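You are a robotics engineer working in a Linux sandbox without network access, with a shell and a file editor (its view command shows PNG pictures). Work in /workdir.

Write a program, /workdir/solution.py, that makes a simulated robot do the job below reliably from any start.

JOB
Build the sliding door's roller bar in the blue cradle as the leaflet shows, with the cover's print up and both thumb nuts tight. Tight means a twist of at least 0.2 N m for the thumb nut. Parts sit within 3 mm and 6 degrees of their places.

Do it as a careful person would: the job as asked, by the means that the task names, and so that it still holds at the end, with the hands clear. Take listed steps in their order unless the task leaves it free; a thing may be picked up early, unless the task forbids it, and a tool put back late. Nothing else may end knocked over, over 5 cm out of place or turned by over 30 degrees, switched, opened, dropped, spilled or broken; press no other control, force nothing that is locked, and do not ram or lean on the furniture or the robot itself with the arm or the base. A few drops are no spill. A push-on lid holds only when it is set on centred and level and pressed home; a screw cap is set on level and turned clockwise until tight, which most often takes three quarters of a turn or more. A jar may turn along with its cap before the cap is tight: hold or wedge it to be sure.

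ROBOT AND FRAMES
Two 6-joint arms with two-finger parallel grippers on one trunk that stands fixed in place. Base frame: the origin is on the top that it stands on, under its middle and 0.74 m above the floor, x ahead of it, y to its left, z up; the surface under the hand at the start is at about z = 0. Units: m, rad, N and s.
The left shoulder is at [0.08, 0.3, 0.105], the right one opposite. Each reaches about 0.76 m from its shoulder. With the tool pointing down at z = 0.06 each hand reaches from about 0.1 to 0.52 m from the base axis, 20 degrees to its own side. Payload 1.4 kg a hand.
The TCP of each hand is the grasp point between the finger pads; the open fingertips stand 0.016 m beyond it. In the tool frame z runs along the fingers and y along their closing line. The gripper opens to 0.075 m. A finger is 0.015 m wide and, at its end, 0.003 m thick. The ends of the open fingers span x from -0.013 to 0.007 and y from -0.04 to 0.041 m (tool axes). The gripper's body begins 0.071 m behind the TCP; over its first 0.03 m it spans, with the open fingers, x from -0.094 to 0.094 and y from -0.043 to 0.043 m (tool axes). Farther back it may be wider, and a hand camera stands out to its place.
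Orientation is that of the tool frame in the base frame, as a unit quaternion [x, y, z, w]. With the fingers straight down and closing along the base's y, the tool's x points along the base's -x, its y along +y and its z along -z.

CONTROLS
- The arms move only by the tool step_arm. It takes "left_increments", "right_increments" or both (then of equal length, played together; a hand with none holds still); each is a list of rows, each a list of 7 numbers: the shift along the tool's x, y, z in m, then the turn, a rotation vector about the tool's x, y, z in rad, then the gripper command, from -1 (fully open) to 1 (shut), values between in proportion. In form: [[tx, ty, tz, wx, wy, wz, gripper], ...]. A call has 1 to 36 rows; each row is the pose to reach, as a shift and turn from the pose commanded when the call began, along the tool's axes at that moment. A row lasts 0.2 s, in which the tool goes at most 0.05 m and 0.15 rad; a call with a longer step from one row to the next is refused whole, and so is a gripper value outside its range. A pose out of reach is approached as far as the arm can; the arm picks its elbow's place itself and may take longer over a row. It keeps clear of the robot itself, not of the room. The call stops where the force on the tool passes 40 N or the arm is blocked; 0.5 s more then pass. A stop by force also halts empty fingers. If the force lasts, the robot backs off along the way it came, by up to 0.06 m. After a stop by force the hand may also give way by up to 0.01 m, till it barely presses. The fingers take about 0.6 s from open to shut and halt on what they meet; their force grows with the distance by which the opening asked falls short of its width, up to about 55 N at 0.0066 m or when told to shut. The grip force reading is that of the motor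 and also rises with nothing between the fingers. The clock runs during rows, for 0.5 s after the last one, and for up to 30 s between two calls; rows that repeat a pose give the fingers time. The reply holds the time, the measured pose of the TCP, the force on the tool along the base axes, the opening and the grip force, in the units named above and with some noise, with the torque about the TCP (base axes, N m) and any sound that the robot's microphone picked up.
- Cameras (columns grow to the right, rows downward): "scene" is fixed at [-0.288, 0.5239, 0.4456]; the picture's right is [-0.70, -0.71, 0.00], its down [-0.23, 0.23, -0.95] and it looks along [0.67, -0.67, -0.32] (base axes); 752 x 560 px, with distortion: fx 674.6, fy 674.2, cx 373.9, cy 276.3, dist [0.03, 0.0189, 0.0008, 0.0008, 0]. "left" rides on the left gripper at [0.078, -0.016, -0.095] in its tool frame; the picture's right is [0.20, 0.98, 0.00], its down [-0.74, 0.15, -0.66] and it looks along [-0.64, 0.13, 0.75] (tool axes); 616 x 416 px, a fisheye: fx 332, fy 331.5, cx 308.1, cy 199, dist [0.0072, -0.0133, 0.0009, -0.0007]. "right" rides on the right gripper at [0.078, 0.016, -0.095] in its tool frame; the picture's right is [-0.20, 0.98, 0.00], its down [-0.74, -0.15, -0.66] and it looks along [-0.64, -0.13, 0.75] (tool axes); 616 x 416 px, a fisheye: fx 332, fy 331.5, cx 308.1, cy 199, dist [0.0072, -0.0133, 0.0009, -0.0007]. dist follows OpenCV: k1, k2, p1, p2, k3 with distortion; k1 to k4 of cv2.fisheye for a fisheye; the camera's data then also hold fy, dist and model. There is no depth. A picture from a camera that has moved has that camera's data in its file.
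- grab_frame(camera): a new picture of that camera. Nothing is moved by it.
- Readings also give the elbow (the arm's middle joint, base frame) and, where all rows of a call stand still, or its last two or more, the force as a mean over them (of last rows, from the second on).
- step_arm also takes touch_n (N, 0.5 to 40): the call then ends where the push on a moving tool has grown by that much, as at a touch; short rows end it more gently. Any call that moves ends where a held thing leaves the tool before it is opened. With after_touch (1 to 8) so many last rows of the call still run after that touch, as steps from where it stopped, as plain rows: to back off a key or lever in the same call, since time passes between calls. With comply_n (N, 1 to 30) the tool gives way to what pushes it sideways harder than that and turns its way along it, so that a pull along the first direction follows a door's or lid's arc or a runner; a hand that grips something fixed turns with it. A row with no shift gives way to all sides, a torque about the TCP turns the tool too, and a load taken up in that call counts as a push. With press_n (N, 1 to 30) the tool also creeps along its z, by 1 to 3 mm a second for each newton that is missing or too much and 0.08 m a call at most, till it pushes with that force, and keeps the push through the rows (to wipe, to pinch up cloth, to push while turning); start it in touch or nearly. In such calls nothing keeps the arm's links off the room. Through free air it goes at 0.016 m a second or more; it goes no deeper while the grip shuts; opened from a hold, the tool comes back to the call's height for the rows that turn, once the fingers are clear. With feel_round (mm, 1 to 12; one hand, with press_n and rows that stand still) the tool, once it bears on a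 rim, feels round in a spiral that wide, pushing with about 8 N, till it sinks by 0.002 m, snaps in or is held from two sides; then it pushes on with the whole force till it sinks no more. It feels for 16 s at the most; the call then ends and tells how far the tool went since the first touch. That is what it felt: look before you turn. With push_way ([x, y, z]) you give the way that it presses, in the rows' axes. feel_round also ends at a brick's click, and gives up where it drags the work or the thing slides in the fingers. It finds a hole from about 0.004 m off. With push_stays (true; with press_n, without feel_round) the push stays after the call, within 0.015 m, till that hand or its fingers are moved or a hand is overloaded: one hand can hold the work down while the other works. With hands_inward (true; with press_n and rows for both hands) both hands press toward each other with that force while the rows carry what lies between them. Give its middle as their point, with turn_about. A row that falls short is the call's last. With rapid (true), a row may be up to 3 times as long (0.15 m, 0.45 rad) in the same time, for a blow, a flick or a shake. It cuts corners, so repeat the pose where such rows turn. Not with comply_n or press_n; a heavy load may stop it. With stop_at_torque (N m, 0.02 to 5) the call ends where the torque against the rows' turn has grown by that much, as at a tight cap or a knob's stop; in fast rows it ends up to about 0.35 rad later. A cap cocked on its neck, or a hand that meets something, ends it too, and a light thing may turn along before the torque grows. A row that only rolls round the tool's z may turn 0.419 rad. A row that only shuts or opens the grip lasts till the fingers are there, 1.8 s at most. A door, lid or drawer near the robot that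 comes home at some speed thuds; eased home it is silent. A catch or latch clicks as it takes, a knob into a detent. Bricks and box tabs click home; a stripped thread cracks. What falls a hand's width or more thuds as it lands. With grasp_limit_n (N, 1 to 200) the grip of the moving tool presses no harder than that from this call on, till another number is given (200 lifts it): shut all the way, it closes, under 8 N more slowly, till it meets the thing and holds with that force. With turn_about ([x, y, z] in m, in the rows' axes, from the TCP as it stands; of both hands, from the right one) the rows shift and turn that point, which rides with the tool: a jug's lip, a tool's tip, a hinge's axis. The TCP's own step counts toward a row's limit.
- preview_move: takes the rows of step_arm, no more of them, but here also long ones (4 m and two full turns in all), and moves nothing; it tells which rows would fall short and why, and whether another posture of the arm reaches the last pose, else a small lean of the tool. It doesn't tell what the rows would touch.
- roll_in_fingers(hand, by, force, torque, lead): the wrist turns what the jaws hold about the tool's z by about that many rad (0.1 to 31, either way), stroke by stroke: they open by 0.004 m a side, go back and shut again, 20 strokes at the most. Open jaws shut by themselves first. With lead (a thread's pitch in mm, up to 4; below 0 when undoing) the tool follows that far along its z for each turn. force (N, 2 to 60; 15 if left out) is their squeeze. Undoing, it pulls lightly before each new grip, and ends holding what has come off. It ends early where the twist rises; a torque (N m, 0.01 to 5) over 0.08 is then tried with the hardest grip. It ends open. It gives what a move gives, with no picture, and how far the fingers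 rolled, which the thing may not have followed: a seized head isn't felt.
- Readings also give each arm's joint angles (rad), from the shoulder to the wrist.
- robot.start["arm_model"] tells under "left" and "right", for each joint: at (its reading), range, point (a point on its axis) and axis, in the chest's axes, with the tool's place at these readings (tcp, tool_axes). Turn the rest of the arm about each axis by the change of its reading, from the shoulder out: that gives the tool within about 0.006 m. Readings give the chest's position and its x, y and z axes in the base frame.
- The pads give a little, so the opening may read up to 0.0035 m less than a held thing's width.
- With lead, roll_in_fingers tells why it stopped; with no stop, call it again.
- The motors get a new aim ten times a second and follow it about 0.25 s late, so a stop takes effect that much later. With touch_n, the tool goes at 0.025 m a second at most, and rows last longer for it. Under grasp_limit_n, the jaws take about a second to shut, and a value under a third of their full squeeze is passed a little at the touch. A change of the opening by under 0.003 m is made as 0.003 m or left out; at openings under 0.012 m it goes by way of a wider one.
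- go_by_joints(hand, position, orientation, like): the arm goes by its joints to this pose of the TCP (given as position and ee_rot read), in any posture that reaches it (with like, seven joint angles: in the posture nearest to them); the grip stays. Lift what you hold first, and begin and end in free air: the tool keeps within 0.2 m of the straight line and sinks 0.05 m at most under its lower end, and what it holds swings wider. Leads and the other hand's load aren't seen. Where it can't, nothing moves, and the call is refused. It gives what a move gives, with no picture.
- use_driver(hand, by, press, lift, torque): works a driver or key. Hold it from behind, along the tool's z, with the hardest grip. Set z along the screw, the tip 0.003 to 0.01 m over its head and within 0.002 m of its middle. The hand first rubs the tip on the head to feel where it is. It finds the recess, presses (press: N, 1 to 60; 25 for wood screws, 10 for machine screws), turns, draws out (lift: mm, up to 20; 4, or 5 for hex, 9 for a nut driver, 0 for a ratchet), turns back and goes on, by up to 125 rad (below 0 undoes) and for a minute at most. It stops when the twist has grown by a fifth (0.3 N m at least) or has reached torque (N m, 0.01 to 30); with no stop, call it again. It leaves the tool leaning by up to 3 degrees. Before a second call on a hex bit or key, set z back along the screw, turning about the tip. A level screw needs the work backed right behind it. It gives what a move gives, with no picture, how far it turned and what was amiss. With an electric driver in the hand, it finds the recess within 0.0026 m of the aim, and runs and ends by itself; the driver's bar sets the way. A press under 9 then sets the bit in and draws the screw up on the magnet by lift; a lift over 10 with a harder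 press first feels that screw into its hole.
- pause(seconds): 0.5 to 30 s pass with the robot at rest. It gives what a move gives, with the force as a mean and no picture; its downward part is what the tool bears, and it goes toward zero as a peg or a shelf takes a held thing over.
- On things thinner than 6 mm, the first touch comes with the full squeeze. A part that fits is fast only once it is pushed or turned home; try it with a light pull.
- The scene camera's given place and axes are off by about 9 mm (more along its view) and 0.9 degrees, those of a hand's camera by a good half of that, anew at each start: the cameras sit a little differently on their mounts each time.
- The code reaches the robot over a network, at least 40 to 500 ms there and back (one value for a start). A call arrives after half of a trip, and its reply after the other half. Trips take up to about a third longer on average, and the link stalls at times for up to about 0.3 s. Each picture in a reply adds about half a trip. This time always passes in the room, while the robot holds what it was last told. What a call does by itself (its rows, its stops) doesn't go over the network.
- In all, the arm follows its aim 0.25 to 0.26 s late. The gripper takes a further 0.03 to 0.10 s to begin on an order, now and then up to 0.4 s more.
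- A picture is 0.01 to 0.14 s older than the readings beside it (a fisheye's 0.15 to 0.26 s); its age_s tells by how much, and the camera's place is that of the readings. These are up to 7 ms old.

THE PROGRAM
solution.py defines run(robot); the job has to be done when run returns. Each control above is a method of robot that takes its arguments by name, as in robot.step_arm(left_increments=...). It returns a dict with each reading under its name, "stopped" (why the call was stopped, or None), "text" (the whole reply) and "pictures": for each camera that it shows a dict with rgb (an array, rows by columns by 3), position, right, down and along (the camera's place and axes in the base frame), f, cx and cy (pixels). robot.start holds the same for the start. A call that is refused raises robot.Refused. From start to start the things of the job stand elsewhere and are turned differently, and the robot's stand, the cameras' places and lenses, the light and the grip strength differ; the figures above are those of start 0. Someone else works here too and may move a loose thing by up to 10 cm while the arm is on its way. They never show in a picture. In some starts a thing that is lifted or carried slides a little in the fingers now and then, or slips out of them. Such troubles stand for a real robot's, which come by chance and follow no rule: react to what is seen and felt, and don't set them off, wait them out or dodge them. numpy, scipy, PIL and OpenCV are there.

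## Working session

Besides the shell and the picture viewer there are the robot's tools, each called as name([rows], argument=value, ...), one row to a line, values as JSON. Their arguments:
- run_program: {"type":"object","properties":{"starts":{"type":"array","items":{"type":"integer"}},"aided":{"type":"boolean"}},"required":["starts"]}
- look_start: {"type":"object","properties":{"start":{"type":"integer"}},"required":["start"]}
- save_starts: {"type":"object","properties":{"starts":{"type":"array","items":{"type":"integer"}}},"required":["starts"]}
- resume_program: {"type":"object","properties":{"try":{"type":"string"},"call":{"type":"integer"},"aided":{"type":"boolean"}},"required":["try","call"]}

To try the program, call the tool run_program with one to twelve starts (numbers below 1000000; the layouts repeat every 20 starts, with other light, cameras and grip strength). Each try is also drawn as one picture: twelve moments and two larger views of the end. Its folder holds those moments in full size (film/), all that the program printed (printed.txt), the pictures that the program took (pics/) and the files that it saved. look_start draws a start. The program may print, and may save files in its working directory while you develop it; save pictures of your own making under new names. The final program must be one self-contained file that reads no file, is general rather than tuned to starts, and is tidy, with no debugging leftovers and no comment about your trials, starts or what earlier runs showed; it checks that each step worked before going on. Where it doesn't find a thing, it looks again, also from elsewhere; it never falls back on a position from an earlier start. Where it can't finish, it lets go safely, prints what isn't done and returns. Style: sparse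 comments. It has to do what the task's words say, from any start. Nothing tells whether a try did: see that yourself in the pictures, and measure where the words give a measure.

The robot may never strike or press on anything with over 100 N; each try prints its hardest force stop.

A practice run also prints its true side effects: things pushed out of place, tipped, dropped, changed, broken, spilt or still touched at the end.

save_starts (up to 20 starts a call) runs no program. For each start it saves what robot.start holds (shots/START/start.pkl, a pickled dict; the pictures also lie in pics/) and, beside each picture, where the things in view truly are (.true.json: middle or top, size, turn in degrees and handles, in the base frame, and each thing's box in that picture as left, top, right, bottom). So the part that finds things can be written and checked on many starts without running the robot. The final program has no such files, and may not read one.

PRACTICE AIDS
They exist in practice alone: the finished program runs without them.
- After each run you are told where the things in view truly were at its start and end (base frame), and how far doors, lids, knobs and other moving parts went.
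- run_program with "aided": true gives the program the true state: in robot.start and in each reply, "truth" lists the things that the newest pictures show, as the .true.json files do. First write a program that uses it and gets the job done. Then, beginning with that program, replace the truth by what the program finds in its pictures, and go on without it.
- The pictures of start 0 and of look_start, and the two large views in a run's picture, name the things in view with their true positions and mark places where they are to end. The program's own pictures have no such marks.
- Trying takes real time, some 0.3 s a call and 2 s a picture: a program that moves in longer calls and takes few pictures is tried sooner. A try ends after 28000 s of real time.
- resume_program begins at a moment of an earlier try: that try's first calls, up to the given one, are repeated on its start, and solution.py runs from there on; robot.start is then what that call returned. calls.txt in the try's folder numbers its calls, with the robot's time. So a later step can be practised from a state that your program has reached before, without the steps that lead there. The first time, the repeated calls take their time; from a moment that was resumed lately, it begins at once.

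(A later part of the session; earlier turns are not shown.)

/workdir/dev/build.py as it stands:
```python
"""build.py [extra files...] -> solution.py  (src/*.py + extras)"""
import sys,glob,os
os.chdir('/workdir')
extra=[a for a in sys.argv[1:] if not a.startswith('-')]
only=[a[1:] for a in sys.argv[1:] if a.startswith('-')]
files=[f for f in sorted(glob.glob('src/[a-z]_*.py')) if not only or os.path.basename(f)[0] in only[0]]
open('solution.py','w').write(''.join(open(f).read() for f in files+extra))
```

```bash
cd /workdir && cat src/g_*.py src/h_*.py
```

```text
CELL = 5 * MM
CELLS = grid(np.arange(-0.3, 1.0, CELL), np.arange(-0.9, 0.9, CELL), [0.0]).reshape(260, 360, 3)
LOOSE = np.array([0.05, 0.05, 0.1 * MM, 0.002, 0.002, 0.3])
TRACE = [8, 5, 3, 2, 1.5]


def cell_of(points):
    index = np.clip((points[..., :2] - CELLS[0, 0, :2]) / CELL + 0.5, 0, np.array(CELLS.shape[:2]) - 1).astype(int)
    return index[..., 0], index[..., 1]


def spread_out(cells, by):
    size = 2 * round(by / CELL) + 1
    return cv2.dilate(cells.astype(np.float32), cv2.getStructuringElement(cv2.MORPH_ELLIPSE, (size, size)))


class Scene(Estimate):
    """Finds things in pictures, and keeps a map of what the ground looked like."""

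    def __init__(self, arms):
        super().__init__(arms)
        self.views, self.lens = [], {}
        self.votes = np.zeros(CELLS.shape[:2] + (HIDDEN,), np.float32)
        self.trodden = np.any([norm(CELLS - at) < 0.16 for at in (0, *[arm.chain.foot for arm in arms])], 0)

    def identify(self, view, blob):
        best = 0.0, None, None
        for kind in KINDS_OF[blob.colour]:
            shape = SHAPES[kind]
            for yaw in np.arange(0, 360 / shape.turns, 12) * DEG if shape.turns else [0]:
                pose = flat(*view.ground(blob.middle, shape.middle[2]) - spin(Z, yaw) @ shape.middle, yaw)
                fit = blob.overlap(view.outline(shape, view.sees(pose)))
                if fit > best[0]:
                    best = fit, kind, pose
        return best

    def register(self, view):
        self.travelled(view.arm, view.q)
        pairs = self.pair(view, view.blobs)
        self.centre_on(view, pairs)
        for thing, _ in pairs:
            thing.sightings += 1
        return pairs

    def discover(self, view, pairs):
        """Adds the things that are new, or that this picture shows to be other than was thought."""
        known = {blob: thing for thing, blob in pairs}
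        for blob in view.blobs:
            fit, kind, pose = self.identify(view, blob) if blob.bare > 0.4 else (0, None, None)
            if fit < 0.74 or view.range(pose) > 0.65:
                continue
            if blob in known and fit < 0.07 + blob.overlap(view.outline(known[blob].shape, view.sees(known[blob].pose))):
                continue
            rivals = [t for t in self.all(*SMALL) if not t.holder and t.shape.colour == blob.colour
                      and norm((t.pose - pose)[:2, 3]) < 0.9 * min(t.shape.size[:2])]
            if not any(t.fitted or t.nearest < 0.7 * view.range(pose) for t in rivals):
                for rival in rivals:
                    self.forget(rival)
                thing = self.add(Thing(kind, pose), LOOSE * [1, 1, 1, 1, 1, SHAPES[kind].turns > 0])
                thing.nearest = view.range(pose)
                self.centre_on(view, [(thing, blob)])

    def doubt(self, view, thing):
        """How many pixels a thing may lie off its expected place in the picture."""
        (pose, chain), = self.sights(view, [thing])
        local = view.slope(pose, thing.shape.face[:8])[1].reshape(-1, 6) @ chain
        return np.sqrt(((local @ self.cov) * local).sum(1).mean())

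    def refine(self, view):
        near = [t for t in self.things if t.holder is view.arm or not t.holder
                and view.range(t.pose) < 0.33 + 2 * t.shape.radius and self.doubt(view, t) < 12
                and (view.colour_at(apply(view.sees(t.pose), t.shape.face)) != HIDDEN).any()]
        return self.trace(view, near, TRACE)

    def drop_vanished(self, view):
        blockers = self.blockers(view)
        for thing in [t for t in self.things if not t.holder and t.kind != "cradle" and view.range(t.pose) < 0.5]:
            pose = view.sees(thing.pose)
            colours = view.colour_at(apply(pose, thing.shape.face))
            colours = colours[self.in_sight(view, thing.shape, pose, thing.shape.face, blockers) & (colours != HIDDEN)]
            small = min(thing.shape.size[:2]) * view.focal[0] / view.range(thing.pose) < 3 * self.doubt(view, thing)
            if len(colours) > 0.4 * len(thing.shape.face) and (colours == TABLE).mean() > 0.6 and not small:
                self.forget(thing)
                self.views = self.views if thing.kind in SMALL else []

    def absorb(self, view):
        self.discover(view, self.register(view))
        found = self.refine(view)
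        self.drop_vanished(view)
        self.vote(view)
        return found

    def settle_in(self, views):
        """Takes in the first pictures, beginning with those that overlap most."""
        for arm in self.arms:
            own = [view for view in views if view.arm is arm]
            self.fit_mount(own)
            tones = np.vstack([view.ground_tones() for view in own])
            arm.table = np.median(tones, 0)
            for spread in (2, 1, 1):
                arm.table = np.median(tones[(abs(tones - arm.table) < np.array([0.4, 0.05, 0.07]) * spread).all(1)], 0)
            for view in own:
                view.classify()
            self.lens[arm] = own[0]
        waiting = list(views)
        while waiting:
            view = max(waiting, key=lambda v: (len(self.pair(v, v.blobs)), sum(b.bare > 0.5 for b in v.blobs)))
            waiting.remove(view)
            self.discover(view, self.register(view))
        for view in views:
            self.absorb(view)

    def vote(self, view):
        """Notes each cell's colour on the map, leaving out the things that are known."""
        known = np.zeros_like(view.colours)
        for shape, pose in self.blockers(view):
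            known |= view.silhouette(shape, pose)
        view = copy.copy(view)
        colours, view.colours = view.colours, np.where(cv2.dilate(known, np.ones((7, 7))), HIDDEN, view.colours)
        seen = apply(inv(view.pose), CELLS)
        shown = np.where(norm(seen) < 0.7, view.colour_at(seen), HIDDEN)
        where = np.nonzero(shown != HIDDEN)
        self.votes[where] *= 0.85
        self.votes[(*where, shown[where])] += 1
        view.colours = colours
        self.views = self.views[-23:] + [view]

    def footprint(self, things, margin):
        cells = np.zeros(CELLS.shape[:2])
        for thing in things:
            cells[cell_of(apply(thing.pose, thing.shape.top))] = 1
        return spread_out(cells, margin) > 0

    def terrain(self):
        """Heights of what isn't known: wide patches of no table are taken as tall, narrow ones as low clutter."""
        table, total = self.votes[..., TABLE], self.votes.sum(2)
        self.trodden |= self.footprint([t for t in self.all(*LONG) if not t.holder], 0.025)
        depth = cv2.distanceTransform((~self.trodden & (table <= 0.4 * total)).astype(np.uint8), cv2.DIST_L2, 3) * CELL
        return 4 * np.maximum(depth - 0.02, 0), np.float32(0.016) * (total > 2 * table + 0.5)

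    def strips(self, shape):
        """Places on the map where a strip of this size and colour may lie, the likeliest first."""
        share = self.votes[..., shape.colour] / (self.votes.sum(2) + 0.2)
        cells = grid(*[np.arange(-40, 41) * CELL] * 2, [0.0]).reshape(81, 81, 3)
        yaws, scores, (length, width) = np.arange(0, 180, 5) * DEG, [], shape.size[:2]
        for yaw in yaws:
            x, y, _ = np.moveaxis(cells @ spin(Z, yaw), 2, 0)
            zones = [(abs(x) < length / 2) & (abs(y - off) < width / 3) for off in (0, width + 0.005, -width - 0.005)]
            inside, one, two = (cv2.filter2D(share, -1, zone / zone.sum()) for zone in zones)
            scores.append(inside - np.maximum(one, two))
        score, turn = np.max(scores, 0), np.argmax(scores, 0)
        peaks = np.argwhere((score == spread_out(score, 0.06)) & (score > 0.3))
        return [flat(*CELLS[i, j], yaws[turn[i, j]]) for i, j in sorted(peaks, key=lambda p: -score[tuple(p)])[:5]]

    def fit_strip(self, shape, pose, views, spread):
        """The pose near this one at which the thing's colour fills its outline and ends there."""
        half, top = shape.size[:2] / 2, shape.solids[0][:, 2].max()
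        rim = np.vstack([grid(np.linspace(-1, 1, 18), (-1, 1)), grid((-1, 1), np.linspace(-0.8, 0.8, 6))])
        outward = np.where(np.arange(len(rim))[:, None] < 36, [0, 1], [1, 0]) * rim
        inner, outer = (np.vstack([np.c_[rim * half + outward * gap * MM, np.full(len(rim), top - 2 * MM)] for gap in gaps])
                        for gaps in ((-2, -5, -12), (3, 6, 14)))
        random, mean, cov = np.random.default_rng(0), np.zeros(6), np.diag(spread ** 2)
        for _ in range(12):
            steps = random.multivariate_normal(mean, cov, 150)
            poses = pose @ frame(steps[:, :3], Rotation.from_rotvec(steps[:, 3:]).as_matrix())
            score = 100 * np.minimum(apply(poses, shape.solids[0])[..., 2].min(1) + 2 * MM, 0)
            for view in views:
                within, without = (view.colour_at(apply(view.sees(poses), points)) for points in (inner, outer))
                score += ((within == shape.colour).mean(1) - (within == TABLE).mean(1)
                          - (without == shape.colour).mean(1)) / len(views)
            best = steps[np.argsort(-score)[:20]]
            cov = 0.6 * (best - mean).T @ (best - mean) / 20 + 0.3 * cov
            mean = best.mean(0)
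        return pose @ nudge(mean), score.max()

    def detail(self, shape, pose, views):
        """How well the pins or holes show where this pose has them."""
        hits = []
        for view in views:
            seen = view.sees(pose)
            index = self.visible_edges(view, shape, seen, view.gripper())[0]
            index = index[(shape.solid[index] < 0) | (shape.points[index, 2] > 10 * MM)]
            if len(index):
                miss, _, contrast = self.match(view, view.rgb.astype(np.float32), shape, seen, index, 1.5)[:3]
                hits += list(np.clip(contrast / 8, 0, 1) * (abs(miss) < 1.2))
        return np.sum(hits) / (len(hits) + 30)

    def outlines(self, shape, spread):
        for pose in self.strips(shape):
            if any(t.shape.colour == shape.colour and norm((t.pose - pose)[:2, 3]) < 0.04 for t in self.all(*LONG)):
                continue
            pose = shifted(pose, Z * spread[2])
            shown = [(v.colour_at(apply(v.sees(pose), shape.face)) == shape.colour).mean() / v.range(pose)
                     for v in self.views]
            views = [self.views[k] for k in np.argsort(shown)[::-1][:6] if shown[k] > 0.3 * max(shown)]
            if len(views) > 1:
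                pose, score = self.fit_strip(shape, pose, views, np.array(spread))
                if score > 0.3:
                    yield [pose, pose @ flat(0, 0, 0, np.pi)], views

    def adopt(self, kind, pose, spread, views):
        """Adds a long thing if its edges show in the pictures."""
        thing, shares = self.add(Thing(kind, pose), spread), [0]
        for view in views[:4]:
            self.register(view)
            shares.append(self.refine(view).get(thing, 0))
        if max(shares) < 0.5:
            self.forget(thing)
        else:
            self.votes[self.footprint([thing], 0.03), thing.shape.colour] = 0

    def find_long(self):
        if not self.all("cradle"):
            label = grid(np.arange(-45, 46, 5), (-35, -32, -29), [8]) * MM
            for poses, views in self.outlines(SHAPES["cradle"], [0.012, 0.006, 0, 0, 0, 0.03]):
                blue = [np.mean([v.colour_at(apply(v.sees(pose), label)) == BLUE for v in views])
                        - 0.2 * np.sign(pose[:3, 1] @ pose[:3, 3]) for pose in poses]
                self.adopt("cradle", poses[np.argmin(blue)], [0.005, 0.005, 0.1 * MM, 0.001, 0.0005, 0.02], views)
                break
        if len(self.all("plate", "cover")) < 2:
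            for poses, views in self.outlines(SHAPES["cover"], [0.02, 0.008, 0.01, 0.25, 0.04, 0.04]):
                holes = [self.detail(SHAPES["cover"], pose, views) for pose in poses]
                pose = poses[np.argmax(holes)]
                kind = "plate" if self.detail(SHAPES["plate"], pose, views) > 0.64 * max(holes) else "cover"
                if max(holes) > 1.6 * min(holes) + 0.04 and not self.all(kind):
                    self.adopt(kind, pose, [0.005, 0.004, 0.004, 0.08, 0.02, 0.02], views)


# ---------------------------------------------------------------- keeping clear

FINE = 2 * MM
FLOOR = tuple(round(n * CELL / FINE) for n in CELLS.shape[:2])


def lattice(x, y, z, step):
    return grid(*[np.linspace(a, b, round((b - a) / step) + 1) for a, b in (x, y, z)]) * MM


FINGER = FINGERS[1].points[(FINGERS[1].points[:, 2] > -0.025) | (np.arange(len(FINGERS[1].points)) % 3 == 0)]
BULK = np.vstack([lattice((-94, 8), (-45, 45), (-101, -71), 15), lattice((-84, -4), (-40, 40), (-270, -110), 27),
                  lattice((52, 97), (-40, 40), (-125, -76), 15), lattice((0, 50), (-25, 25), (-140, -100), 20)])


def finger_points(opening):
    half = FINGER + Y * np.asarray(opening)[..., None, None] / 2
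    return np.concatenate([half, half * [1, -1, 1]], -2)


def fine_cell(points):
    index = np.clip((points[..., :2] - CELLS[0, 0, :2] + CELL / 2) / FINE, 0, np.array(FLOOR) - 1).astype(int)
    return index[..., 0], index[..., 1]


def widened(heights, by):
    size = 2 * round(by / FINE) + 1
    return cv2.dilate(heights, cv2.getStructuringElement(cv2.MORPH_ELLIPSE, (size, size)))


class Room:
    """Height maps of what one arm has to keep clear of, with three margins."""

    def __init__(self, scene, arm, without=None):
        self.arm = arm
        hard, clutter = scene.terrain()
        for place, radius, height in [((0, 0, 0), 0.055, 0.6)] + [(a.chain.foot, 0.05, 0.2) for a in scene.arms]:
            hard[norm(CELLS - place) < radius] = height
        for other in scene.arms:
            if other is not arm:
                links = other.chain.joints(other.q)[1]
                points = np.vstack([apply(other.hand(), np.vstack([BULK, finger_points(other.width)])),
                                    np.linspace(links[1:-1], links[2:], 12).reshape(-1, 3)])
                taken = np.zeros_like(hard)
                taken[cell_of(points)] = 0.6
                hard = np.maximum(hard, spread_out(taken, 0.03))
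        hard, clutter = (cv2.resize(heights, FLOOR[::-1]) for heights in (hard, clutter))
        for thing in scene.things:
            if thing is not without and not thing.holder:
                points = apply(thing.pose, thing.shape.top)
                np.maximum.at(hard, fine_cell(points), points[:, 2].astype(np.float32))
        self.tight = widened(hard, 2 * MM)
        self.easy = widened(np.maximum(hard, clutter), 4 * MM)
        self.wide = widened(self.easy, 8 * MM)

    @staticmethod
    def gap(heights, poses, points):
        placed = apply(poses, points)
        return (placed[..., 2] - heights[fine_cell(placed)]).min(-1)

    def headroom(self, q, opening=None):
        """Least height of the hand and its load over the surroundings, for each posture."""
        arm = self.arm
        points = [BULK, finger_points(arm.width if opening is None else opening)[::2]]
        if arm.held:
            outline = np.vstack([arm.held.shape.points, arm.held.shape.face * [1, 1, 0]])
            points.append(apply(arm.held.pose, outline))
        return self.gap(self.wide, arm.hand_at(q), np.vstack(points))

    def rate(self, poses, grips, widths, lift):
        """For each grip: the least cost of holding a thing so at one of these poses, and that tool pose."""
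        arm, hands = self.arm, poses[:, None] @ grips
        outward = 0.01 * unit((poses[0, :3, 3] - arm.chain.foot) * [1, 1, 0])
        q = arm.posture(np.array([shifted(hands, by) for by in (0, Z * lift, outward)]))
        margin = arm.chain.margin(q).min(0)
        costs, at = np.full(margin.shape, np.inf), np.nonzero(margin > 0.05)
        if len(at[0]):
            fingers, body = finger_points(widths[at[1]]), self.gap(self.easy, hands[at], BULK) - 3 * MM
            tight, easy = (np.minimum(self.gap(heights, hands[at], fingers), body) for heights in (self.tight, self.easy))
            costs[at] = (np.where(tight > 0, 0, np.inf) + 3 * np.clip(-easy / (4 * MM), 0, 1) + 0.1 / margin[at]
                         + 0.2 * q[0][at][:, 5] ** 2 + 0.15 * norm(q[0][at] - arm.q) ** 0.5)
        return costs.min(0), hands[costs.argmin(0), range(len(grips))]

    def lifted(self, q, by):
        chain = self.arm.chain
        tool = chain.tool(q)
        up = chain.solve(shifted(tool, Z * by))
        if np.isnan(up).any():
            up = q - np.eye(6)[1] * by / norm(tool[:3, 3] - chain.foot)
        return np.clip(up, *(chain.limits + [0.04, -0.04]).T)

    def route(self, goal, opening=None):
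        """Postures that lead to the goal, no higher than needed; None if there is no way."""
        start, chain = self.arm.q, self.arm.chain
        margin = min(12 * MM, *self.headroom(np.array([start, goal]), opening) - 1.5 * MM)
        low = min(chain.tool(start)[2, 3], chain.tool(goal)[2, 3])
        tucked = chain.solve(frame(chain.foot + (0.22, 0, 0.14), DOWN))
        for pull, height in [(pull, height) for pull in (0, 0.5, 1) for height in np.arange(0, 0.15, 0.015)]:
            ends = [self.lifted(q, max(low + height - chain.tool(q)[2, 3], 0)) for q in (start, goal)]
            inner = [q + pull * (tucked - q) * [0, 1, 1, 1, 1, 0] for q in ends]
            corners = np.array([start, ends[0], *inner, ends[1], goal])
            if self.headroom(along(chain, corners, 0.008), opening).min() >= margin:
                return corners


def progress(chain, postures):
    """Way covered at each posture, in metres, with turns counted in."""
    tools = chain.tool(postures)
    steps = np.maximum(norm(np.diff(tools[:, :3, 3], axis=0)), 0.25 * norm(np.diff(postures, axis=0)))
    return np.r_[0, np.cumsum(steps + 1e-9)]


def along(chain, corners, step, ease=0.0):
    """Postures spaced along the way through the corners, closer at its ends if eased."""
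    dense = np.vstack([np.linspace(corners[:-1], corners[1:], 8, axis=1).reshape(-1, 6)])
    way = progress(chain, dense)
    share = np.linspace(0, 1, int(way[-1] / step * (1 + ease / 2)) + 2 + int(3 * ease))
    share += ease * (share ** 2 * (3 - 2 * share) - share)
    return np.array([np.interp(share * way[-1], way, joint) for joint in dense.T]).T


# ---------------------------------------------------------------- grips

PITCHES = np.array([-20, -10, 0, 10, 18, 25, 31, 36, 41]) * DEG
# Where a kind is held: x, y, turn of the closing line, width, height of the fingertips, cost.
HOLDS = {
    "bush": [(0, 0, 0, 14, 4, 0)],
    "wheel": [(0, 0, 0, 35, 1.8, 0)],
    "spacer": [(0, 0, 0, 13, 4, 0)],
    "nut": [(0, 0, 0, 25, 4.5, 0)],
    "buffer": [(0, 0, 0, 38, 4, 0), (0, 0, 90, 22, 4, 0)],
    "guide": [(0, 0, 90, 32, 4, 0), (0, -9, 0, 44, 3, 2)],
    "plate": [(0, 0, 0, 4, 6, 0), (0, 0, 90, 16, 6, 1)],
    "cover": [(x, 0, 0, 46, z, abs(x) / 12 + (z > 0)) for x in (0, -20, 20, -40, 40, -60, 60) for z in (-3, 0.9)],
}


class Grips:
    """All tool poses in which a kind may be held, in the thing's frame."""

    def __init__(self, kind):
        shape, rows = SHAPES[kind], []
        for x, y, turn, width, tips, cost in HOLDS[kind]:
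            for yaw, pitch in grid((turn * DEG, (turn + 180) * DEG)[:1 + (shape.turns == 1)], PITCHES):
                axes = spin(Z, yaw) @ spin(Y, -pitch) @ DOWN
                place = np.array([x, y, 0]) * MM - axes @ PAD
                place[2] = tips * MM - (FINGER @ axes[2]).min()
                body = apply(frame(place, axes), BULK)
                above = (abs(body - shape.middle)[:, :2] < shape.size[:2] / 2).all(1)
                if (body[above, 2] > shape.size[2] - 5 * MM).all():
                    rows.append((frame(place, axes), width * MM, pitch, cost))
        self.poses, self.widths, self.pitches, self.costs = map(np.array, zip(*rows))


GRIPS = {kind: Grips(kind) for kind in HOLDS}
```

```bash
cd /workdir && cat src/i_*.py src/j_*.py dev/x_debug.py
```

```text
# ---------------------------------------------------------------- moving and looking

BACK_OFF = np.array([0.010, 0.018, 0.018, 0.018, 0.012, 0.012])
# Where the hand stands to look about: distance from the arm's foot, height, outward lean in degrees.
OUTLOOKS = [(0.16, 0.14, -3), (0.23, 0.19, 15), (0.24, 0.25, 35), (0.36, 0.21, 22), (0.45, 0.17, 28)]


class Mover:
    """Moves the arms by way of their joint angles, making up for friction, and takes pictures."""

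    def __init__(self, robot):
        self.robot = robot
        self.arms = [Arm(robot.start, side) for side in ("left", "right")]
        self.scene = Scene(self.arms)
        self.unsure = set(self.arms)

    def call(self, name, **arguments):
        reply = getattr(self.robot, name)(**arguments)
        for arm in self.arms:
            arm.read(reply)
        return reply

    def sync(self, arm):
        """Makes the commanded pose a known one again."""
        if arm in self.unsure:
            tool = arm.chain.tool(arm.q)
            arm.aim = arm.q
            self.call("go_by_joints", hand=arm.side, position=tool[:3, 3].tolist(),
                      orientation=Rotation.from_matrix(tool[:3, :3]).as_quat().tolist(), like=np.insert(arm.q, 2, 0).tolist())
            self.unsure.discard(arm)

    def send(self, arm, aims, **options):
        """Plays the commanded postures; gives the reason if it was stopped."""
        steps = [arm.aim]
        for aim in aims:
            move = offset(inv(arm.chain.tool(steps[-1])) @ arm.chain.tool(aim))
            steps += list(np.linspace(steps[-1], aim, 2 + int(max(norm(move[:3]) / 0.046, norm(move[3:]) / 0.138)))[1:])
        for first in range(0, len(steps) - 1, 36):
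            part = np.array(steps[first:first + 37])
            tools = arm.chain.tool(part)
            rows = [[*offset(pose).tolist(), arm.grip] for pose in inv(tools[0]) @ tools[1:]]
            reply = self.call("step_arm", **{arm.side + "_increments": rows}, **options)
            arm.aim = part[-1]
            if reply["stopped"] or "reach" in reply["text"] or "press_n" in options:
                self.unsure.add(arm)
            if reply["stopped"]:
                dense = along(arm.chain, part, MM)
                nearest = dense[norm(arm.chain.tool(dense)[:, :3, 3] - arm.chain.tool(arm.q)[:3, 3]).argmin()]
                arm.aim = nearest if "row's line" in reply["text"] else arm.q
                return reply["stopped"]

    def follow(self, arm, postures, **options):
        """Leads each joint by what it lags, so that the readings pass through the postures."""
        aims = []
        for last, q in zip([arm.q, *postures], postures):
            arm.ways = np.where(abs(q - last) > 1e-4, q > last, arm.ways)
            aims.append(q + arm.lags[arm.ways, range(6)])
        return self.send(arm, aims + [aims[-1]] * 2, **options)

    def set_fingers(self, arm, opening):
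        arm.grip = float(np.clip(1 - 2 * opening / OPEN, -1, 1))
        self.send(arm, [arm.aim] * 2)

    def way_to(self, arm, goal):
        self.sync(arm)
        corners = Room(self.scene, arm).route(goal, max(arm.width, OPEN * (1 - arm.grip) / 2))
        return None if corners is None else along(arm.chain, corners, 0.025 if arm.held else 0.032, 0.7)[1:]

    def travel(self, arm, goal):
        way = self.way_to(arm, goal)
        return way is not None and not self.follow(arm, way)

    @staticmethod
    def descent(arm, hand, rise):
        """Postures of a last stretch from above, in which every joint keeps to one way."""
        back = arm.posture(shifted(hand, Z * rise)) - arm.posture(hand)
        ways = (back < 0.003).astype(int)
        ways[1:4] = back[1:4] < 0
        goal = arm.posture(hand, -arm.lags[ways, range(6)])
        extra = np.where(ways, -1, 1) * np.maximum(abs(back), BACK_OFF) - back
        share = np.array([1, 1, 0.85, 0.65, 0.47, 0.32, 0.2, 0.11, 0.04, 0])[:, None]
        return goal + share * back + share ** 2 * extra

    def arrive(self, arm, hand, rise=0.012, afar=False):
        """Comes down on a pose to within a millimetre or so, and learns the joints' lag."""
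        last = self.descent(arm, hand, rise)
        if arm.chain.margin(last).min() < 0:
            return False
        way = self.way_to(arm, last[0]) if afar else along(arm.chain, np.array([arm.q, last[0]]), 0.012)[1:]
        if way is None or self.follow(arm, [*way, *last[1:]]):
            return False
        arm.lags[arm.ways, range(6)] += 0.8 * np.clip(last[-1] - arm.q, -0.01, 0.01)
        return True

    def rise(self, arm, by):
        """Straight up, out of a grip or a seat."""
        hands = shifted(arm.hand(), Z * np.linspace(0, by, 3 + int(by / 0.006))[:, None] ** 1.3 / by ** 0.3)
        postures = arm.posture(hands)
        postures += arm.q - postures[0]
        postures = postures[arm.chain.margin(postures) > 0]
        return len(postures) > 1 and not self.follow(arm, postures[1:])

    def picture(self, arm):
        return View(self.robot.grab_frame(camera=arm.side)["pictures"][arm.side], arm)

    def look(self, arm):
        view = self.picture(arm)
        view.classify()
        return self.scene.absorb(view)

    @staticmethod
    def outlook(arm, heading, reach, height, lean):
        turned = frame(arm.chain.foot, spin(Z, heading * DEG * arm.inward))
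        return arm.chain.solve(turned @ frame((reach, 0, height), spin(Y, -lean * DEG) @ DOWN))

    def first_look(self):
        """Each arm draws in and looks over the middle of the table, which also shows up its errors."""
        views = []
        for arm in self.arms:
            self.sync(arm)
            drawn_in = np.r_[arm.q[0], self.outlook(arm, 0, 0.2, 0.15, 5)[1:]]
            self.follow(arm, along(arm.chain, np.array([arm.q, drawn_in]), 0.03, 0.7)[1:])
        for arm in self.arms:
            for k, (heading, level) in enumerate([(12, 0), (12, 1), (12, 2), (55, 2), (55, 1), (55, 0), (30, 1), (5, 0)]):
                goal = self.outlook(arm, heading, *OUTLOOKS[level])
                goal[4:] += np.array([0.1 * (level == 1), 0.5]) * (-1) ** k
                self.follow(arm, along(arm.chain, np.array([arm.q, goal]), 0.03, 0.7)[1:])
                views.append(self.picture(arm))
        self.scene.settle_in(views)
        self.scene.find_long()

    def make_way(self, arm):
        """Parks the other arm."""
        other, = set(self.arms) - {arm}
        for heading in (-50, -30, -10, 5):
            goal = self.outlook(other, heading, 0.16, 0.14, 0)
            if norm(goal - other.q) < 0.1:
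                return
            if Room(self.scene, other).headroom(goal[None])[0] > 0.03 and self.travel(other, goal):
                return

    def search(self, done, wanted, most=30):
        """Looks about, where most of the wanted ground shows, until done() holds."""
        wanted, options = wanted[::4, ::4].copy(), []
        lens = self.scene.lens
        for arm, heading, level in itertools.product(self.arms, range(-110, 111, 20), range(len(OUTLOOKS))):
            q = self.outlook(arm, heading, *OUTLOOKS[level])
            seen = apply(inv(arm.hand_at(q) @ arm.mount()), CELLS[::4, ::4])
            clear = (lens[arm].colour_at(seen) != HIDDEN) * np.clip((0.65 - norm(seen)) / 0.3, 0, 1)
            options.append((arm, q, clear))
        while not done() and most:
            rooms = {arm: Room(self.scene, arm) for arm in self.arms}
            free = [option for option in options if rooms[option[0]].headroom(option[1][None], OPEN)[0] > 0.04]
            best = max(free, key=lambda o: (o[2] * wanted).sum() / (3 + norm(o[1] - o[0].q)), default=None)
            if best is None or (best[2] * wanted).sum() < 2:
                break
            options = [option for option in options if option is not best]
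            arm, q, clear = best
            arm.grip = arm.grip if arm.held else -1.0
            if abs(arm.hand_at(q)[1, 3]) < 0.15:
                self.make_way(arm)
            if self.travel(arm, q):
                self.look(arm)
                self.scene.find_long()
                wanted *= 1 - 0.8 * clear
                most -= 1
        return done()


# ---------------------------------------------------------------- the job

class Step:
    """A part's place on its base, and how far above it the part first meets what takes it (mm)."""

    def __init__(self, kind, at, z, entry, base="plate"):
        self.kind, self.base, self.seat, self.entry = kind, base, flat(*np.r_[at, z] * MM), entry * MM


STEPS = ([Step("plate", (0, 0), SADDLE, 4, "cradle")] + [Step("bush", at, 4, 21) for at in AXLES]
         + [Step("wheel", at, 6, 13) for at in AXLES] + [Step("spacer", at, 4, 32) for at in STUDS]
         + [Step("guide", (0, 0), 4, 11)] + [Step("buffer", at, 4, 11) for at in TONGUES]
         + [Step("cover", (0, 0), 20, 16)] + [Step("nut", at, 24, 12) for at in STUDS])
HOVER = 0.035
WIDE, NARROW = 9 * MM, 5 * MM


class Builder(Mover):

    def goal(self, step):
        return self.scene.all(step.base)[0].pose @ step.seat

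    def loose(self, kind):
        return [thing for thing in self.scene.all(kind) if not thing.fitted and not thing.holder]

    def workspace(self):
        reach = np.min([norm(CELLS - arm.chain.foot) for arm in self.arms], 0)
        cradles = self.scene.all("cradle")
        if not cradles:
            return 1.0 * (reach < 0.6)
        along_it, behind = np.moveaxis(apply(inv(cradles[0].pose), CELLS), 2, 0)[:2]
        return 1.0 * (reach < 0.8) * (abs(along_it) < 0.6) * (abs(behind) < 0.3)

    def survey(self):
        def complete():
            return all(len(self.scene.all(kind)) >= sum(step.kind == kind for step in STEPS) for kind in HOLDS)

        self.first_look()
        self.search(lambda: self.scene.all("cradle"), self.workspace())
        self.search(complete, self.workspace() * 0.3 ** self.scene.votes.sum(2), 14)

    def free_spots(self, room, thing):
        """Poses on the bare table, among the job's things, with room around them."""
        shape, votes = thing.shape, self.scene.votes
        known = np.array([t.pose[:2, 3] for t in self.scene.things if t.sightings > 1 or t.kind in LONG])
        hull = ConvexHull(np.vstack([known, *[arm.chain.foot[:2] for arm in self.arms]])).equations
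        bare = (votes[..., TABLE] > 0.7 * votes.sum(2) + 0.3) & ((CELLS[..., :2] @ hull[:, :2].T + hull[:, 2]).max(2) < 0.03)
        places = CELLS[::5, ::5][bare[::5, ::5]]
        yaws = np.arange(0, 360 / shape.turns, 30) * DEG if shape.turns else np.zeros(1)
        poses = frame(places[:, None], spin(Z, yaws)).reshape(-1, 4, 4)
        half = shape.size / MM / 2 + 6
        under = lattice((-half[0], half[0]), (-half[1], half[1]), (0, 0), 12) + shape.middle * [1, 1, 0]
        return poses[(room.gap(room.wide, poses, under) >= 0) & bare[cell_of(apply(poses, under))].all(1)]

    def plan(self, step):
        """The cheapest way on: (cost, thing, arm, grip, tool pose, spot on the table or None for the seat)."""
        grips, spins = GRIPS[step.kind], SHAPES[step.kind].spins
        lean, plans, rooms = (grips.pitches / 0.5) ** 2, [], {arm: Room(self.scene, arm) for arm in self.arms}
        seating = {arm: room.rate(self.goal(step) @ spins, grips.poses, grips.widths + NARROW, step.entry + 0.016)[0]
                   + 4 * lean + grips.costs for arm, room in rooms.items()}

        def taking(room, pose):
            costs, hands = room.rate(pose @ spins, grips.poses, grips.widths + WIDE, HOVER)
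            return costs + 0.7 * lean + grips.costs, hands

        for thing, arm in itertools.product(self.loose(step.kind), self.arms):
            costs, hands = taking(Room(self.scene, arm, thing), thing.pose)
            costs += 3 / (1 + thing.sightings)
            k = np.argmin(costs + seating[arm])
            plans.append((costs[k] + seating[arm][k], thing, arm, k, hands[k], None, costs, hands))
        direct = min(plans, key=lambda plan: plan[0])
        _, thing, arm, _, _, _, costs, hands = min(plans, key=lambda plan: plan[6].min())
        second = min(self.arms, key=lambda a: seating[a].min())
        plans = [direct[:6]]
        if direct[0] > costs.min() + seating[second].min() + 5:
            spots = self.free_spots(rooms[arm], thing)
            awkward = sum((norm(spots[:, :3, 3] - a.chain.foot) - 0.33) ** 2 for a in (arm, second))
            awkward += 0.1 * norm(spots[:, :3, 3] - thing.pose[:3, 3]) ** 2 + 0.01 * np.random.rand(len(spots))
            for spot in spots[np.argsort(awkward)[:30]]:
                there = costs + rooms[arm].rate(spot @ spins, grips.poses, grips.widths + WIDE, HOVER)[0]
                onward = (taking(rooms[second], spot)[0] + seating[second]).min()
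                k = there.argmin()
                plans.append((there[k] + onward + 2, thing, arm, k, hands[k], spot))
        return min(plans, key=lambda plan: plan[0])

    def grasp(self, arm, thing, k, hand):
        grips, grip = GRIPS[thing.kind], inv(thing.pose) @ hand
        arm.grip = float(1 - 2 * (grips.widths[k] + WIDE) / OPEN)
        for _ in range(3):
            if not self.arrive(arm, hand, 0.018):
                break
            miss = arm.hand()[:3, 3] - hand[:3, 3]
            if norm(miss) < 1.5 * MM:
                break
        self.set_fingers(arm, 0)
        if -4 * MM < arm.width - grips.widths[k] < 2.5 * MM and arm.width > MM:
            self.scene.hand_over(thing, arm, True)
            self.scene.squeeze(thing, grip)
            self.scene.views = []
            arm.holding = grips.widths[k], arm.width
        else:
            self.set_fingers(arm, grips.widths[k] + WIDE)
        self.rise(arm, 0.025)
        return arm.held

    def still_held(self, arm):
        if abs(arm.width - arm.holding[1]) < 2.5 * MM:
            return True
        self.scene.forget(arm.held)
        arm.held = None

    def let_go(self, arm, slack):
        thing = arm.held
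        self.scene.hand_over(thing, arm, False)
        self.scene.loosen(thing, [0.7 * MM] * 3 + [0.02, 0.02, 0.02 * (thing.shape.turns > 0)])
        self.set_fingers(arm, arm.holding[0] + slack)
        self.scene.views = []
        self.rise(arm, HOVER)
        self.sync(arm)
        arm.grip = float(1 - 2 * min(arm.holding[0] + 0.03, OPEN) / OPEN)
        self.send(arm, [arm.aim] * 3)
        return self.look(arm).get(thing, 0)

    def bring(self, arm, goal, lift, slack):
        """Carries the held thing to above its goal. Gives the turn of the goal that suits the hand."""
        thing, room = arm.held, Room(self.scene, arm)
        cost, hand = room.rate(goal @ thing.shape.spins, inv(thing.pose)[None], np.array([arm.holding[0] + slack]), lift)
        if np.isinf(cost[0]) or not self.arrive(arm, shifted(hand[0], Z * lift), afar=True) or not self.still_held(arm):
            return None
        self.scene.loosen_in_hand(thing, [0.3 * MM, 0, 0.3 * MM, 0, 0.02, 0])
        self.look(arm)
        return thing.shape.spins[np.argmin(norm((goal @ thing.shape.spins - hand[0] @ thing.pose)[:, :2, 0]))]

    def set_down(self, arm, spot):
        turn = self.bring(arm, spot, 0.02, WIDE)
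        if turn is not None:
            self.arrive(arm, spot @ turn @ inv(arm.held.pose))
            self.let_go(arm, WIDE)

    def insert(self, arm, step):
        thing = arm.held
        turn = self.bring(arm, self.goal(step), step.entry + 0.016, NARROW)
        if turn is None:
            return False

        def hand(height):
            return shifted(self.goal(step), Z * height) @ turn @ inv(thing.pose)

        def miss():
            return offset(inv(self.goal(step) @ turn) @ arm.hand() @ thing.pose)

        for _ in range(4):
            self.arrive(arm, hand(step.entry + 3 * MM))
            self.look(arm)
            self.note("hover", miss())
            if norm(miss()[:2]) < 0.7 * MM:
                break
        heights = np.arange(step.entry + 2 * MM, -3.5 * MM, -1.5 * MM)
        stopped = self.follow(arm, arm.posture(np.array([hand(h) for h in heights]), arm.q - arm.aim), touch_n=12)
        self.note("down", miss(), stopped)
        if miss()[2] > step.entry - 2 * MM:
            way = (arm.hand()[:3, :3].T @ -Z).tolist()
            self.send(arm, [arm.aim] * 3, press_n=12, feel_round=3, push_way=way)
            self.note("felt", miss())
        if miss()[2] > MM and step.kind != "nut":
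            way = (arm.hand()[:3, :3].T @ -Z).tolist()
            self.send(arm, [arm.aim] * 8, press_n=20, push_way=way)
            self.note("pressed", miss())
        self.look(arm)
        self.note("looked", miss())
        if step.kind == "nut":
            self.call("roll_in_fingers", hand=arm.side, by=31, force=20, torque=0.3, lead=1.0)
            self.unsure.add(arm)
            self.note("rolled", miss())
        thing.fitted = True
        share = self.let_go(arm, NARROW)
        error = offset(inv(self.goal(step) @ turn) @ thing.pose)
        self.note("released", error, share)
        thing.fitted = thing in self.scene.things and share > 0.4 and norm(error[:2]) < 3 * MM and abs(error[2]) < 3 * MM
        return thing.fitted or step.kind == "nut"

    def note(self, *what):
        pass

    def fit(self, step):
        found, ready = {}, None
        for _ in range(14):
            if not self.loose(step.kind) and not self.search(lambda: self.loose(step.kind), self.workspace()):
                return False
            cost, thing, arm, k, hand, spot = self.plan(step)
            if np.isinf(cost):
                return False
            hover = shifted(hand, Z * HOVER)
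            away = offset(inv(hover) @ arm.hand())
            if ready is not arm or found.get(thing, 0) < 0.5 or norm(away[:3]) > 0.012 or norm(away[3:]) > 0.3:
                self.make_way(arm)
                arm.grip = float(1 - 2 * min(GRIPS[step.kind].widths[k] + 0.03, OPEN) / OPEN)
                self.arrive(arm, hover, afar=True)
                self.scene.loosen(thing, [MM, MM, 0, 0, 0, 0.02 * (thing.shape.turns > 0)])
                found, ready = self.look(arm), arm
                if found.get(thing, 0) < 0.5 and thing in self.scene.things:
                    self.scene.forget(thing)
                continue
            ready = None
            if not self.grasp(arm, thing, k, hand):
                continue
            if spot is not None:
                self.set_down(arm, spot)
            elif self.insert(arm, step):
                return True
            if arm.held:
                return False
        return False


def run(robot):
    builder = Builder(robot)
    builder.survey()
    for step in STEPS:
        if not builder.fit(step):
            print("Not done:", step.kind, "and what follows it.")
            return


import pickle, os, time, traceback, functools
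np.set_printoptions(precision=1,suppress=True,linewidth=220)
_U=np.r_[[1e3]*3,[1/DEG]*3]; _F=None; _S=dict(depth=0,pic=dict(left=0,right=0),calls=0,t=0,truth={},snaps=[])
def _log(*a):
    global _F
    _F=_F or open('log.txt','w',buffering=1); print('  '*_S['depth']+' '.join(str(x) for x in a),file=_F)
def _fmt(x):
    if isinstance(x,Arm): return x.side[0].upper()
    if isinstance(x,Thing): return '%s%s'%(x.kind,'(held)' if x.holder else (x.pose[:3,3]*1e3).round().astype(int))
    if isinstance(x,Step): return '%s@%s'%(x.kind,(x.seat[:2,3]*1e3).round().astype(int))
    if isinstance(x,np.ndarray) and x.shape==(4,4): return 'T%s'%(x[:3,3]*1e3).round().astype(int)
    if isinstance(x,np.ndarray): return str(x.round(2).tolist()) if x.size<=6 else 'arr'
    if isinstance(x,(float,np.floating)): return '%.3g'%x
    if isinstance(x,(tuple,list)): return '('+' '.join(_fmt(y) for y in x[:8])+')'
    if isinstance(x,dict): return '{'+' '.join('%s:%s'%(k.kind if isinstance(k,Thing) else k,_fmt(v)) for k,v in x.items())+'}'
    return 'fn' if callable(x) else str(x)
class _Rec:
    def __init__(s,robot): s.r=robot; s.start=robot.start; s.Refused=robot.Refused; s.log=[('start',{},s.slim(robot.start))]
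    def slim(s,d):
        d=dict(d); d['pictures']={k:{a:b for a,b in p.items() if a!='rgb'} for k,p in (d.get('pictures') or {}).items()}; return d
    def __getattr__(s,name):
        def f(**kw):
            try: d=getattr(s.r,name)(**kw)
            except s.Refused as e: _log('REFUSED',name,e); raise
            s.log.append((name,kw,s.slim(d))); _S['calls']+=1; _S['t']=d.get('time',_S['t'])
            if name=='grab_frame': _S['pic'][kw['camera']]+=1; _S['truth']=d.get('truth') or []
            opts={k:v for k,v in kw.items() if 'increments' not in k and k!='push_way'}
            if name not in('grab_frame','go_by_joints') and (d['stopped'] or opts or 'reach' in d['text'] or 'sound' in d['text']):
                side='left' if 'left_increments' in kw or kw.get('hand')=='left' else 'right'
                _log('#%d'%_S['calls'],name,opts,'F',d[side+'_wrist_force'],'w',d[side+'_grip_width'],'|',' / '.join(l for l in d['text'].split('\n') if not l.startswith(('left_','right_','chest','time')))[:400])
            return d
        return f
def _wrap(cls,name,nest=True,after=None):
    f=getattr(cls,name)
    def g(self,*a,**kw):
        head='%s %s'%(name,' '.join([_fmt(x) for x in a]+['%s=%s'%(k,_fmt(v)) for k,v in kw.items()]))
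        if nest: _log('[%d #%d] %s'%(_S['t'],_S['calls'],head)); _S['depth']+=1
        try: r=f(self,*a,**kw)
        finally: _S['depth']-=nest
        extra=after(self,r,*a) if after else ''
        _log(*(['  ->',_fmt(r),extra] if nest else [head,'->',_fmt(r),extra])); return r
    setattr(cls,name,g)
_absorb=Scene.absorb
def _snap(self,view):
    v=copy.copy(view); v.rgb=v.colours=None; v.blobs=[]; st=(v,self.arms,self.things,self.cov.astype(np.float32))
    pickle.dump((_S['calls'],view.arm.side,_S['pic'][view.arm.side],pickle.dumps(_plain(st))),_S.setdefault('sf',None) or _S.__setitem__('sf',open('snaps.pkl','wb')) or _S['sf']); _S['sf'].flush()
    before=view.arm.hand_at(view.q,view.slack); T={t:t.pose.copy() for t in self.things}; r=_absorb(self,view)
    _S['jump']=offset(inv(before)@view.arm.hand_at(view.q,view.slack))*_U; _S['new']=[_fmt(t) for t in self.things if t not in T]; _S['gone']=[_fmt(t) for t in T if t not in self.things]
    h=view.arm.held; _S['slid']=(np.kron(np.eye(2),h.pose[:3,:3])@offset(inv(T[h])@h.pose))*_U if h in T else ''
    return r
def _plain(st):
    v,arms,things,cov=st
    return dict(view={k:x for k,x in vars(v).items() if k!='arm'},arms=[{k:x for k,x in vars(a).items() if k not in('held','chain')} for a in arms],cov=cov,
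                things=[dict({k:x for k,x in vars(t).items() if k not in('shape','holder','step')},holder=t.holder and t.holder.side) for t in things])
Scene.absorb=_snap
_wrap(Mover,'look',False,lambda s,r,a:'#%d jump %s'%(_S['calls'],_S['jump'])+''.join(' %s %s'%(k,_S[k]) for k in('slid','new','gone') if len(_S[k])))
_wrap(Mover,'arrive',False,lambda s,r,a,h,*_:'miss %s'%(np.r_[a.hand()[:3,3]-h[:3,3],offset(inv(h)@a.hand())[3:]]*_U))
_wrap(Mover,'travel',False)
_wrap(Builder,'plan',False,lambda s,r,st:'pitch %d width %d'%(round(GRIPS[st.kind].pitches[r[3]]/DEG),GRIPS[st.kind].widths[r[3]]*1e3))
for _n in _NESTED if '_NESTED' in dir() else ('survey','search','fit','grasp','insert','set_down'): _wrap(Builder,_n,True,(lambda s,r,a,*_:'width %.1f'%(a.width*1e3)) if _n=='grasp' else None)
Builder.note=lambda s,w,e,*a:_log(w,e*_U,*[_fmt(x) for x in a])
_run=run
def run(robot):
    R=_Rec(robot); t=time.process_time()
    try: _run(R)
    except Exception: _log(traceback.format_exc()); print(traceback.format_exc()[-600:])
    print('calls',_S['calls'],'pics',sum(_S['pic'].values()),'sim',round(_S['t']),'cpu',round(time.process_time()-t)); pickle.dump(R.log,open('log.pkl','wb'))
```

```bash
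cd /workdir && python3 dev/build.py dev/x_debug.py && python3 -c "import solution" && ls runs
```

```text
002_start18
003_start18
004_start18
005_start18
005_start38
006_start13
006_start18
007_start18
008_start38
009_start0
009_start1
009_start12
009_start4
010_start22
010_start23
010_start25
010_start26
010_start27
010_start28
010_start29
010_start30
010_start33
010_start35
010_start37
010_start39
```

run_program(starts=[18,10,3], aided=true)

```text
start 18: the program ran to its end; ended at 441 s after 186 calls; force stops 0; side effects: none; picture: runs/011_start18/film.png
truly, at the start (base frame, m): axle plate middle [0.198, 0.084, 0.018], turned 91.0 degrees; flanged bush middle [0.389, 0.121, 0.008], turned 108.0 degrees; grooved wheel middle [0.227, -0.543, 0.006], turned -171.0 degrees; flanged bush middle [0.295, 0.089, 0.008], turned -161.0 degrees; flanged bush middle [0.272, -0.093, 0.008], turned 49.0 degrees; grooved wheel middle [0.25, -0.183, 0.006], turned -93.0 degrees; flanged bush middle [0.279, 0.233, 0.008], turned 24.0 degrees; grooved wheel middle [0.186, -0.116, 0.006], turned 82.0 degrees; spacer sleeve middle [0.434, 0.257, 0.008], turned -165.0 degrees; end buffer middle [0.129, 0.174, 0.008], turned 148.0 degrees; spacer sleeve middle [0.337, 0.129, 0.008], turned 140.0 degrees; end buffer middle [0.282, 0.139, 0.008], turned -82.0 degrees; track guide middle [0.477, -0.126, 0.008], turned 174.0 degrees; cover plate middle [0.484, -0.38, 0.016], turned -93.0 degrees; thumb nut middle [0.4, -0.237, 0.007], turned 82.0 degrees; thumb nut middle [0.302, -0.56, 0.007], turned 15.0 degrees
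truly, at the end (base frame, m): axle plate middle [0.33, -0.149, 0.042], turned -90.0 degrees; flanged bush middle [0.32, -0.104, 0.036], turned 109.0 degrees; grooved wheel middle [0.227, -0.543, 0.006], turned -171.0 degrees; flanged bush middle [0.32, -0.195, 0.036], turned 133.0 degrees; grooved wheel middle [0.161, -0.344, 0.006], turned 159.0 degrees; flanged bush middle [0.32, -0.045, 0.036], turned 102.0 degrees; grooved wheel middle [0.25, -0.183, 0.006], turned -93.0 degrees; flanged bush middle [0.098, -0.049, 0.008], turned -61.0 degrees; grooved wheel middle [0.186, -0.116, 0.006], turned 82.0 degrees; spacer sleeve middle [0.434, 0.257, 0.008], turned -165.0 degrees; spacer sleeve middle [0.337, 0.129, 0.008], turned 140.0 degrees; end buffer middle [0.3, 0.129, 0.008], turned -72.0 degrees; track guide middle [0.477, -0.126, 0.008], turned 174.0 degrees; cover plate middle [0.484, -0.38, 0.016], turned -93.0 degrees; thumb nut middle [0.4, -0.237, 0.007], turned 82.0 degrees; thumb nut middle [0.302, -0.56, 0.007], turned 15.0 degrees
Not done: bush and what follows it.
calls 186 pics 63 sim 441 cpu 33

start 10: the program ran to its end; ended at 348 s after 150 calls; force stops 0; side effects: none; picture: runs/011_start10/film.png
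truly, at the start (base frame, m): axle plate middle [0.347, 0.535, 0.029], turned -118.0 degrees; flanged bush middle [0.148, 0.284, 0.008], turned 55.0 degrees; grooved wheel middle [0.141, -0.166, 0.006], turned -39.0 degrees; flanged bush middle [0.163, 0.18, 0.008], turned 4.0 degrees; grooved wheel middle [0.185, -0.298, 0.006], turned -77.0 degrees; grooved wheel middle [0.325, -0.215, 0.006], turned -34.0 degrees; flanged bush middle [0.26, 0.392, 0.008], turned 47.0 degrees; grooved wheel middle [0.225, -0.12, 0.006], turned -133.0 degrees; spacer sleeve middle [0.209, 0.153, 0.008], turned -91.0 degrees; end buffer middle [0.253, 0.535, 0.008], turned -104.0 degrees; spacer sleeve middle [0.21, 0.394, 0.008], turned -80.0 degrees; end buffer middle [0.383, 0.597, 0.008], turned -121.0 degrees; track guide middle [0.244, 0.253, 0.008], turned 151.0 degrees; cover plate middle [0.46, -0.081, 0.016], turned -93.0 degrees; thumb nut middle [0.101, 0.013, 0.007], turned -140.0 degrees; thumb nut middle [0.219, 0.073, 0.007], turned -4.0 degrees
truly, at the end (base frame, m): axle plate middle [0.329, 0.149, 0.042], turned -90.0 degrees; flanged bush middle [0.148, 0.284, 0.008], turned 55.0 degrees; grooved wheel middle [0.141, -0.166, 0.006], turned -39.0 degrees; flanged bush middle [0.319, 0.104, 0.036], turned 17.0 degrees; grooved wheel middle [0.185, -0.298, 0.006], turned -77.0 degrees; flanged bush middle [0.319, 0.195, 0.036], turned -32.0 degrees; grooved wheel middle [0.325, -0.215, 0.006], turned -34.0 degrees; flanged bush middle [0.319, 0.255, 0.036], turned 17.0 degrees; spacer sleeve middle [0.209, 0.153, 0.008], turned -91.0 degrees; end buffer middle [0.253, 0.535, 0.008], turned -104.0 degrees; spacer sleeve middle [0.21, 0.394, 0.008], turned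 -80.0 degrees; end buffer middle [0.383, 0.597, 0.008], turned -121.0 degrees; track guide middle [0.244, 0.253, 0.008], turned 151.0 degrees; cover plate middle [0.46, -0.081, 0.016], turned -93.0 degrees; thumb nut middle [0.101, 0.013, 0.007], turned -140.0 degrees; thumb nut middle [0.219, 0.073, 0.007], turned -4.0 degrees
Not done: bush and what follows it.
calls 150 pics 57 sim 347 cpu 19

start 3: the program ran to its end; ended at 247 s after 107 calls; force stops 0; side effects: none; picture: runs/011_start3/film.png
truly, at the start (base frame, m): axle plate middle [0.397, 0.214, 0.029], turned 74.0 degrees; flanged bush middle [0.355, 0.093, 0.008], turned -144.0 degrees; grooved wheel middle [0.318, -0.53, 0.006], turned -26.0 degrees; flanged bush middle [0.245, 0.169, 0.008], turned -80.0 degrees; grooved wheel middle [0.175, -0.145, 0.006], turned -134.0 degrees; flanged bush middle [0.5, 0.144, 0.008], turned -68.0 degrees; grooved wheel middle [0.415, -0.556, 0.006], turned -61.0 degrees; flanged bush middle [0.394, -0.186, 0.008], turned 110.0 degrees; grooved wheel middle [0.129, -0.439, 0.006], turned -45.0 degrees; spacer sleeve middle [0.098, 0.169, 0.008], turned -3.0 degrees; end buffer middle [0.249, -0.183, 0.008], turned -58.0 degrees; spacer sleeve middle [0.178, 0.222, 0.008], turned 156.0 degrees; end buffer middle [0.528, -0.139, 0.008], turned -172.0 degrees; cover plate middle [0.494, -0.38, 0.016], turned -91.0 degrees; thumb nut middle [0.436, -0.139, 0.007], turned 41.0 degrees; thumb nut middle [0.286, -0.436, 0.007], turned 34.0 degrees
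truly, at the end (base frame, m): axle plate middle [0.329, -0.151, 0.042], turned -90.0 degrees; flanged bush middle [0.355, 0.093, 0.008], turned -144.0 degrees; grooved wheel middle [0.318, -0.53, 0.006], turned -26.0 degrees; flanged bush middle [0.319, -0.046, 0.036], turned -105.0 degrees; grooved wheel middle [0.175, -0.145, 0.006], turned -134.0 degrees; flanged bush middle [0.5, 0.144, 0.008], turned -68.0 degrees; grooved wheel middle [0.415, -0.556, 0.006], turned -61.0 degrees; flanged bush middle [0.394, -0.186, 0.008], turned 110.0 degrees; grooved wheel middle [0.129, -0.439, 0.006], turned -45.0 degrees; spacer sleeve middle [0.098, 0.169, 0.008], turned -3.0 degrees; end buffer middle [0.249, -0.183, 0.008], turned -58.0 degrees; end buffer middle [0.528, -0.139, 0.008], turned -172.0 degrees; track guide middle [0.094, -0.149, 0.008], turned -154.0 degrees; cover plate middle [0.494, -0.38, 0.016], turned -91.0 degrees; thumb nut middle [0.436, -0.139, 0.007], turned 41.0 degrees; thumb nut middle [0.286, -0.436, 0.007], turned 34.0 degrees
Not done: bush and what follows it.
calls 107 pics 41 sim 246 cpu 14
```

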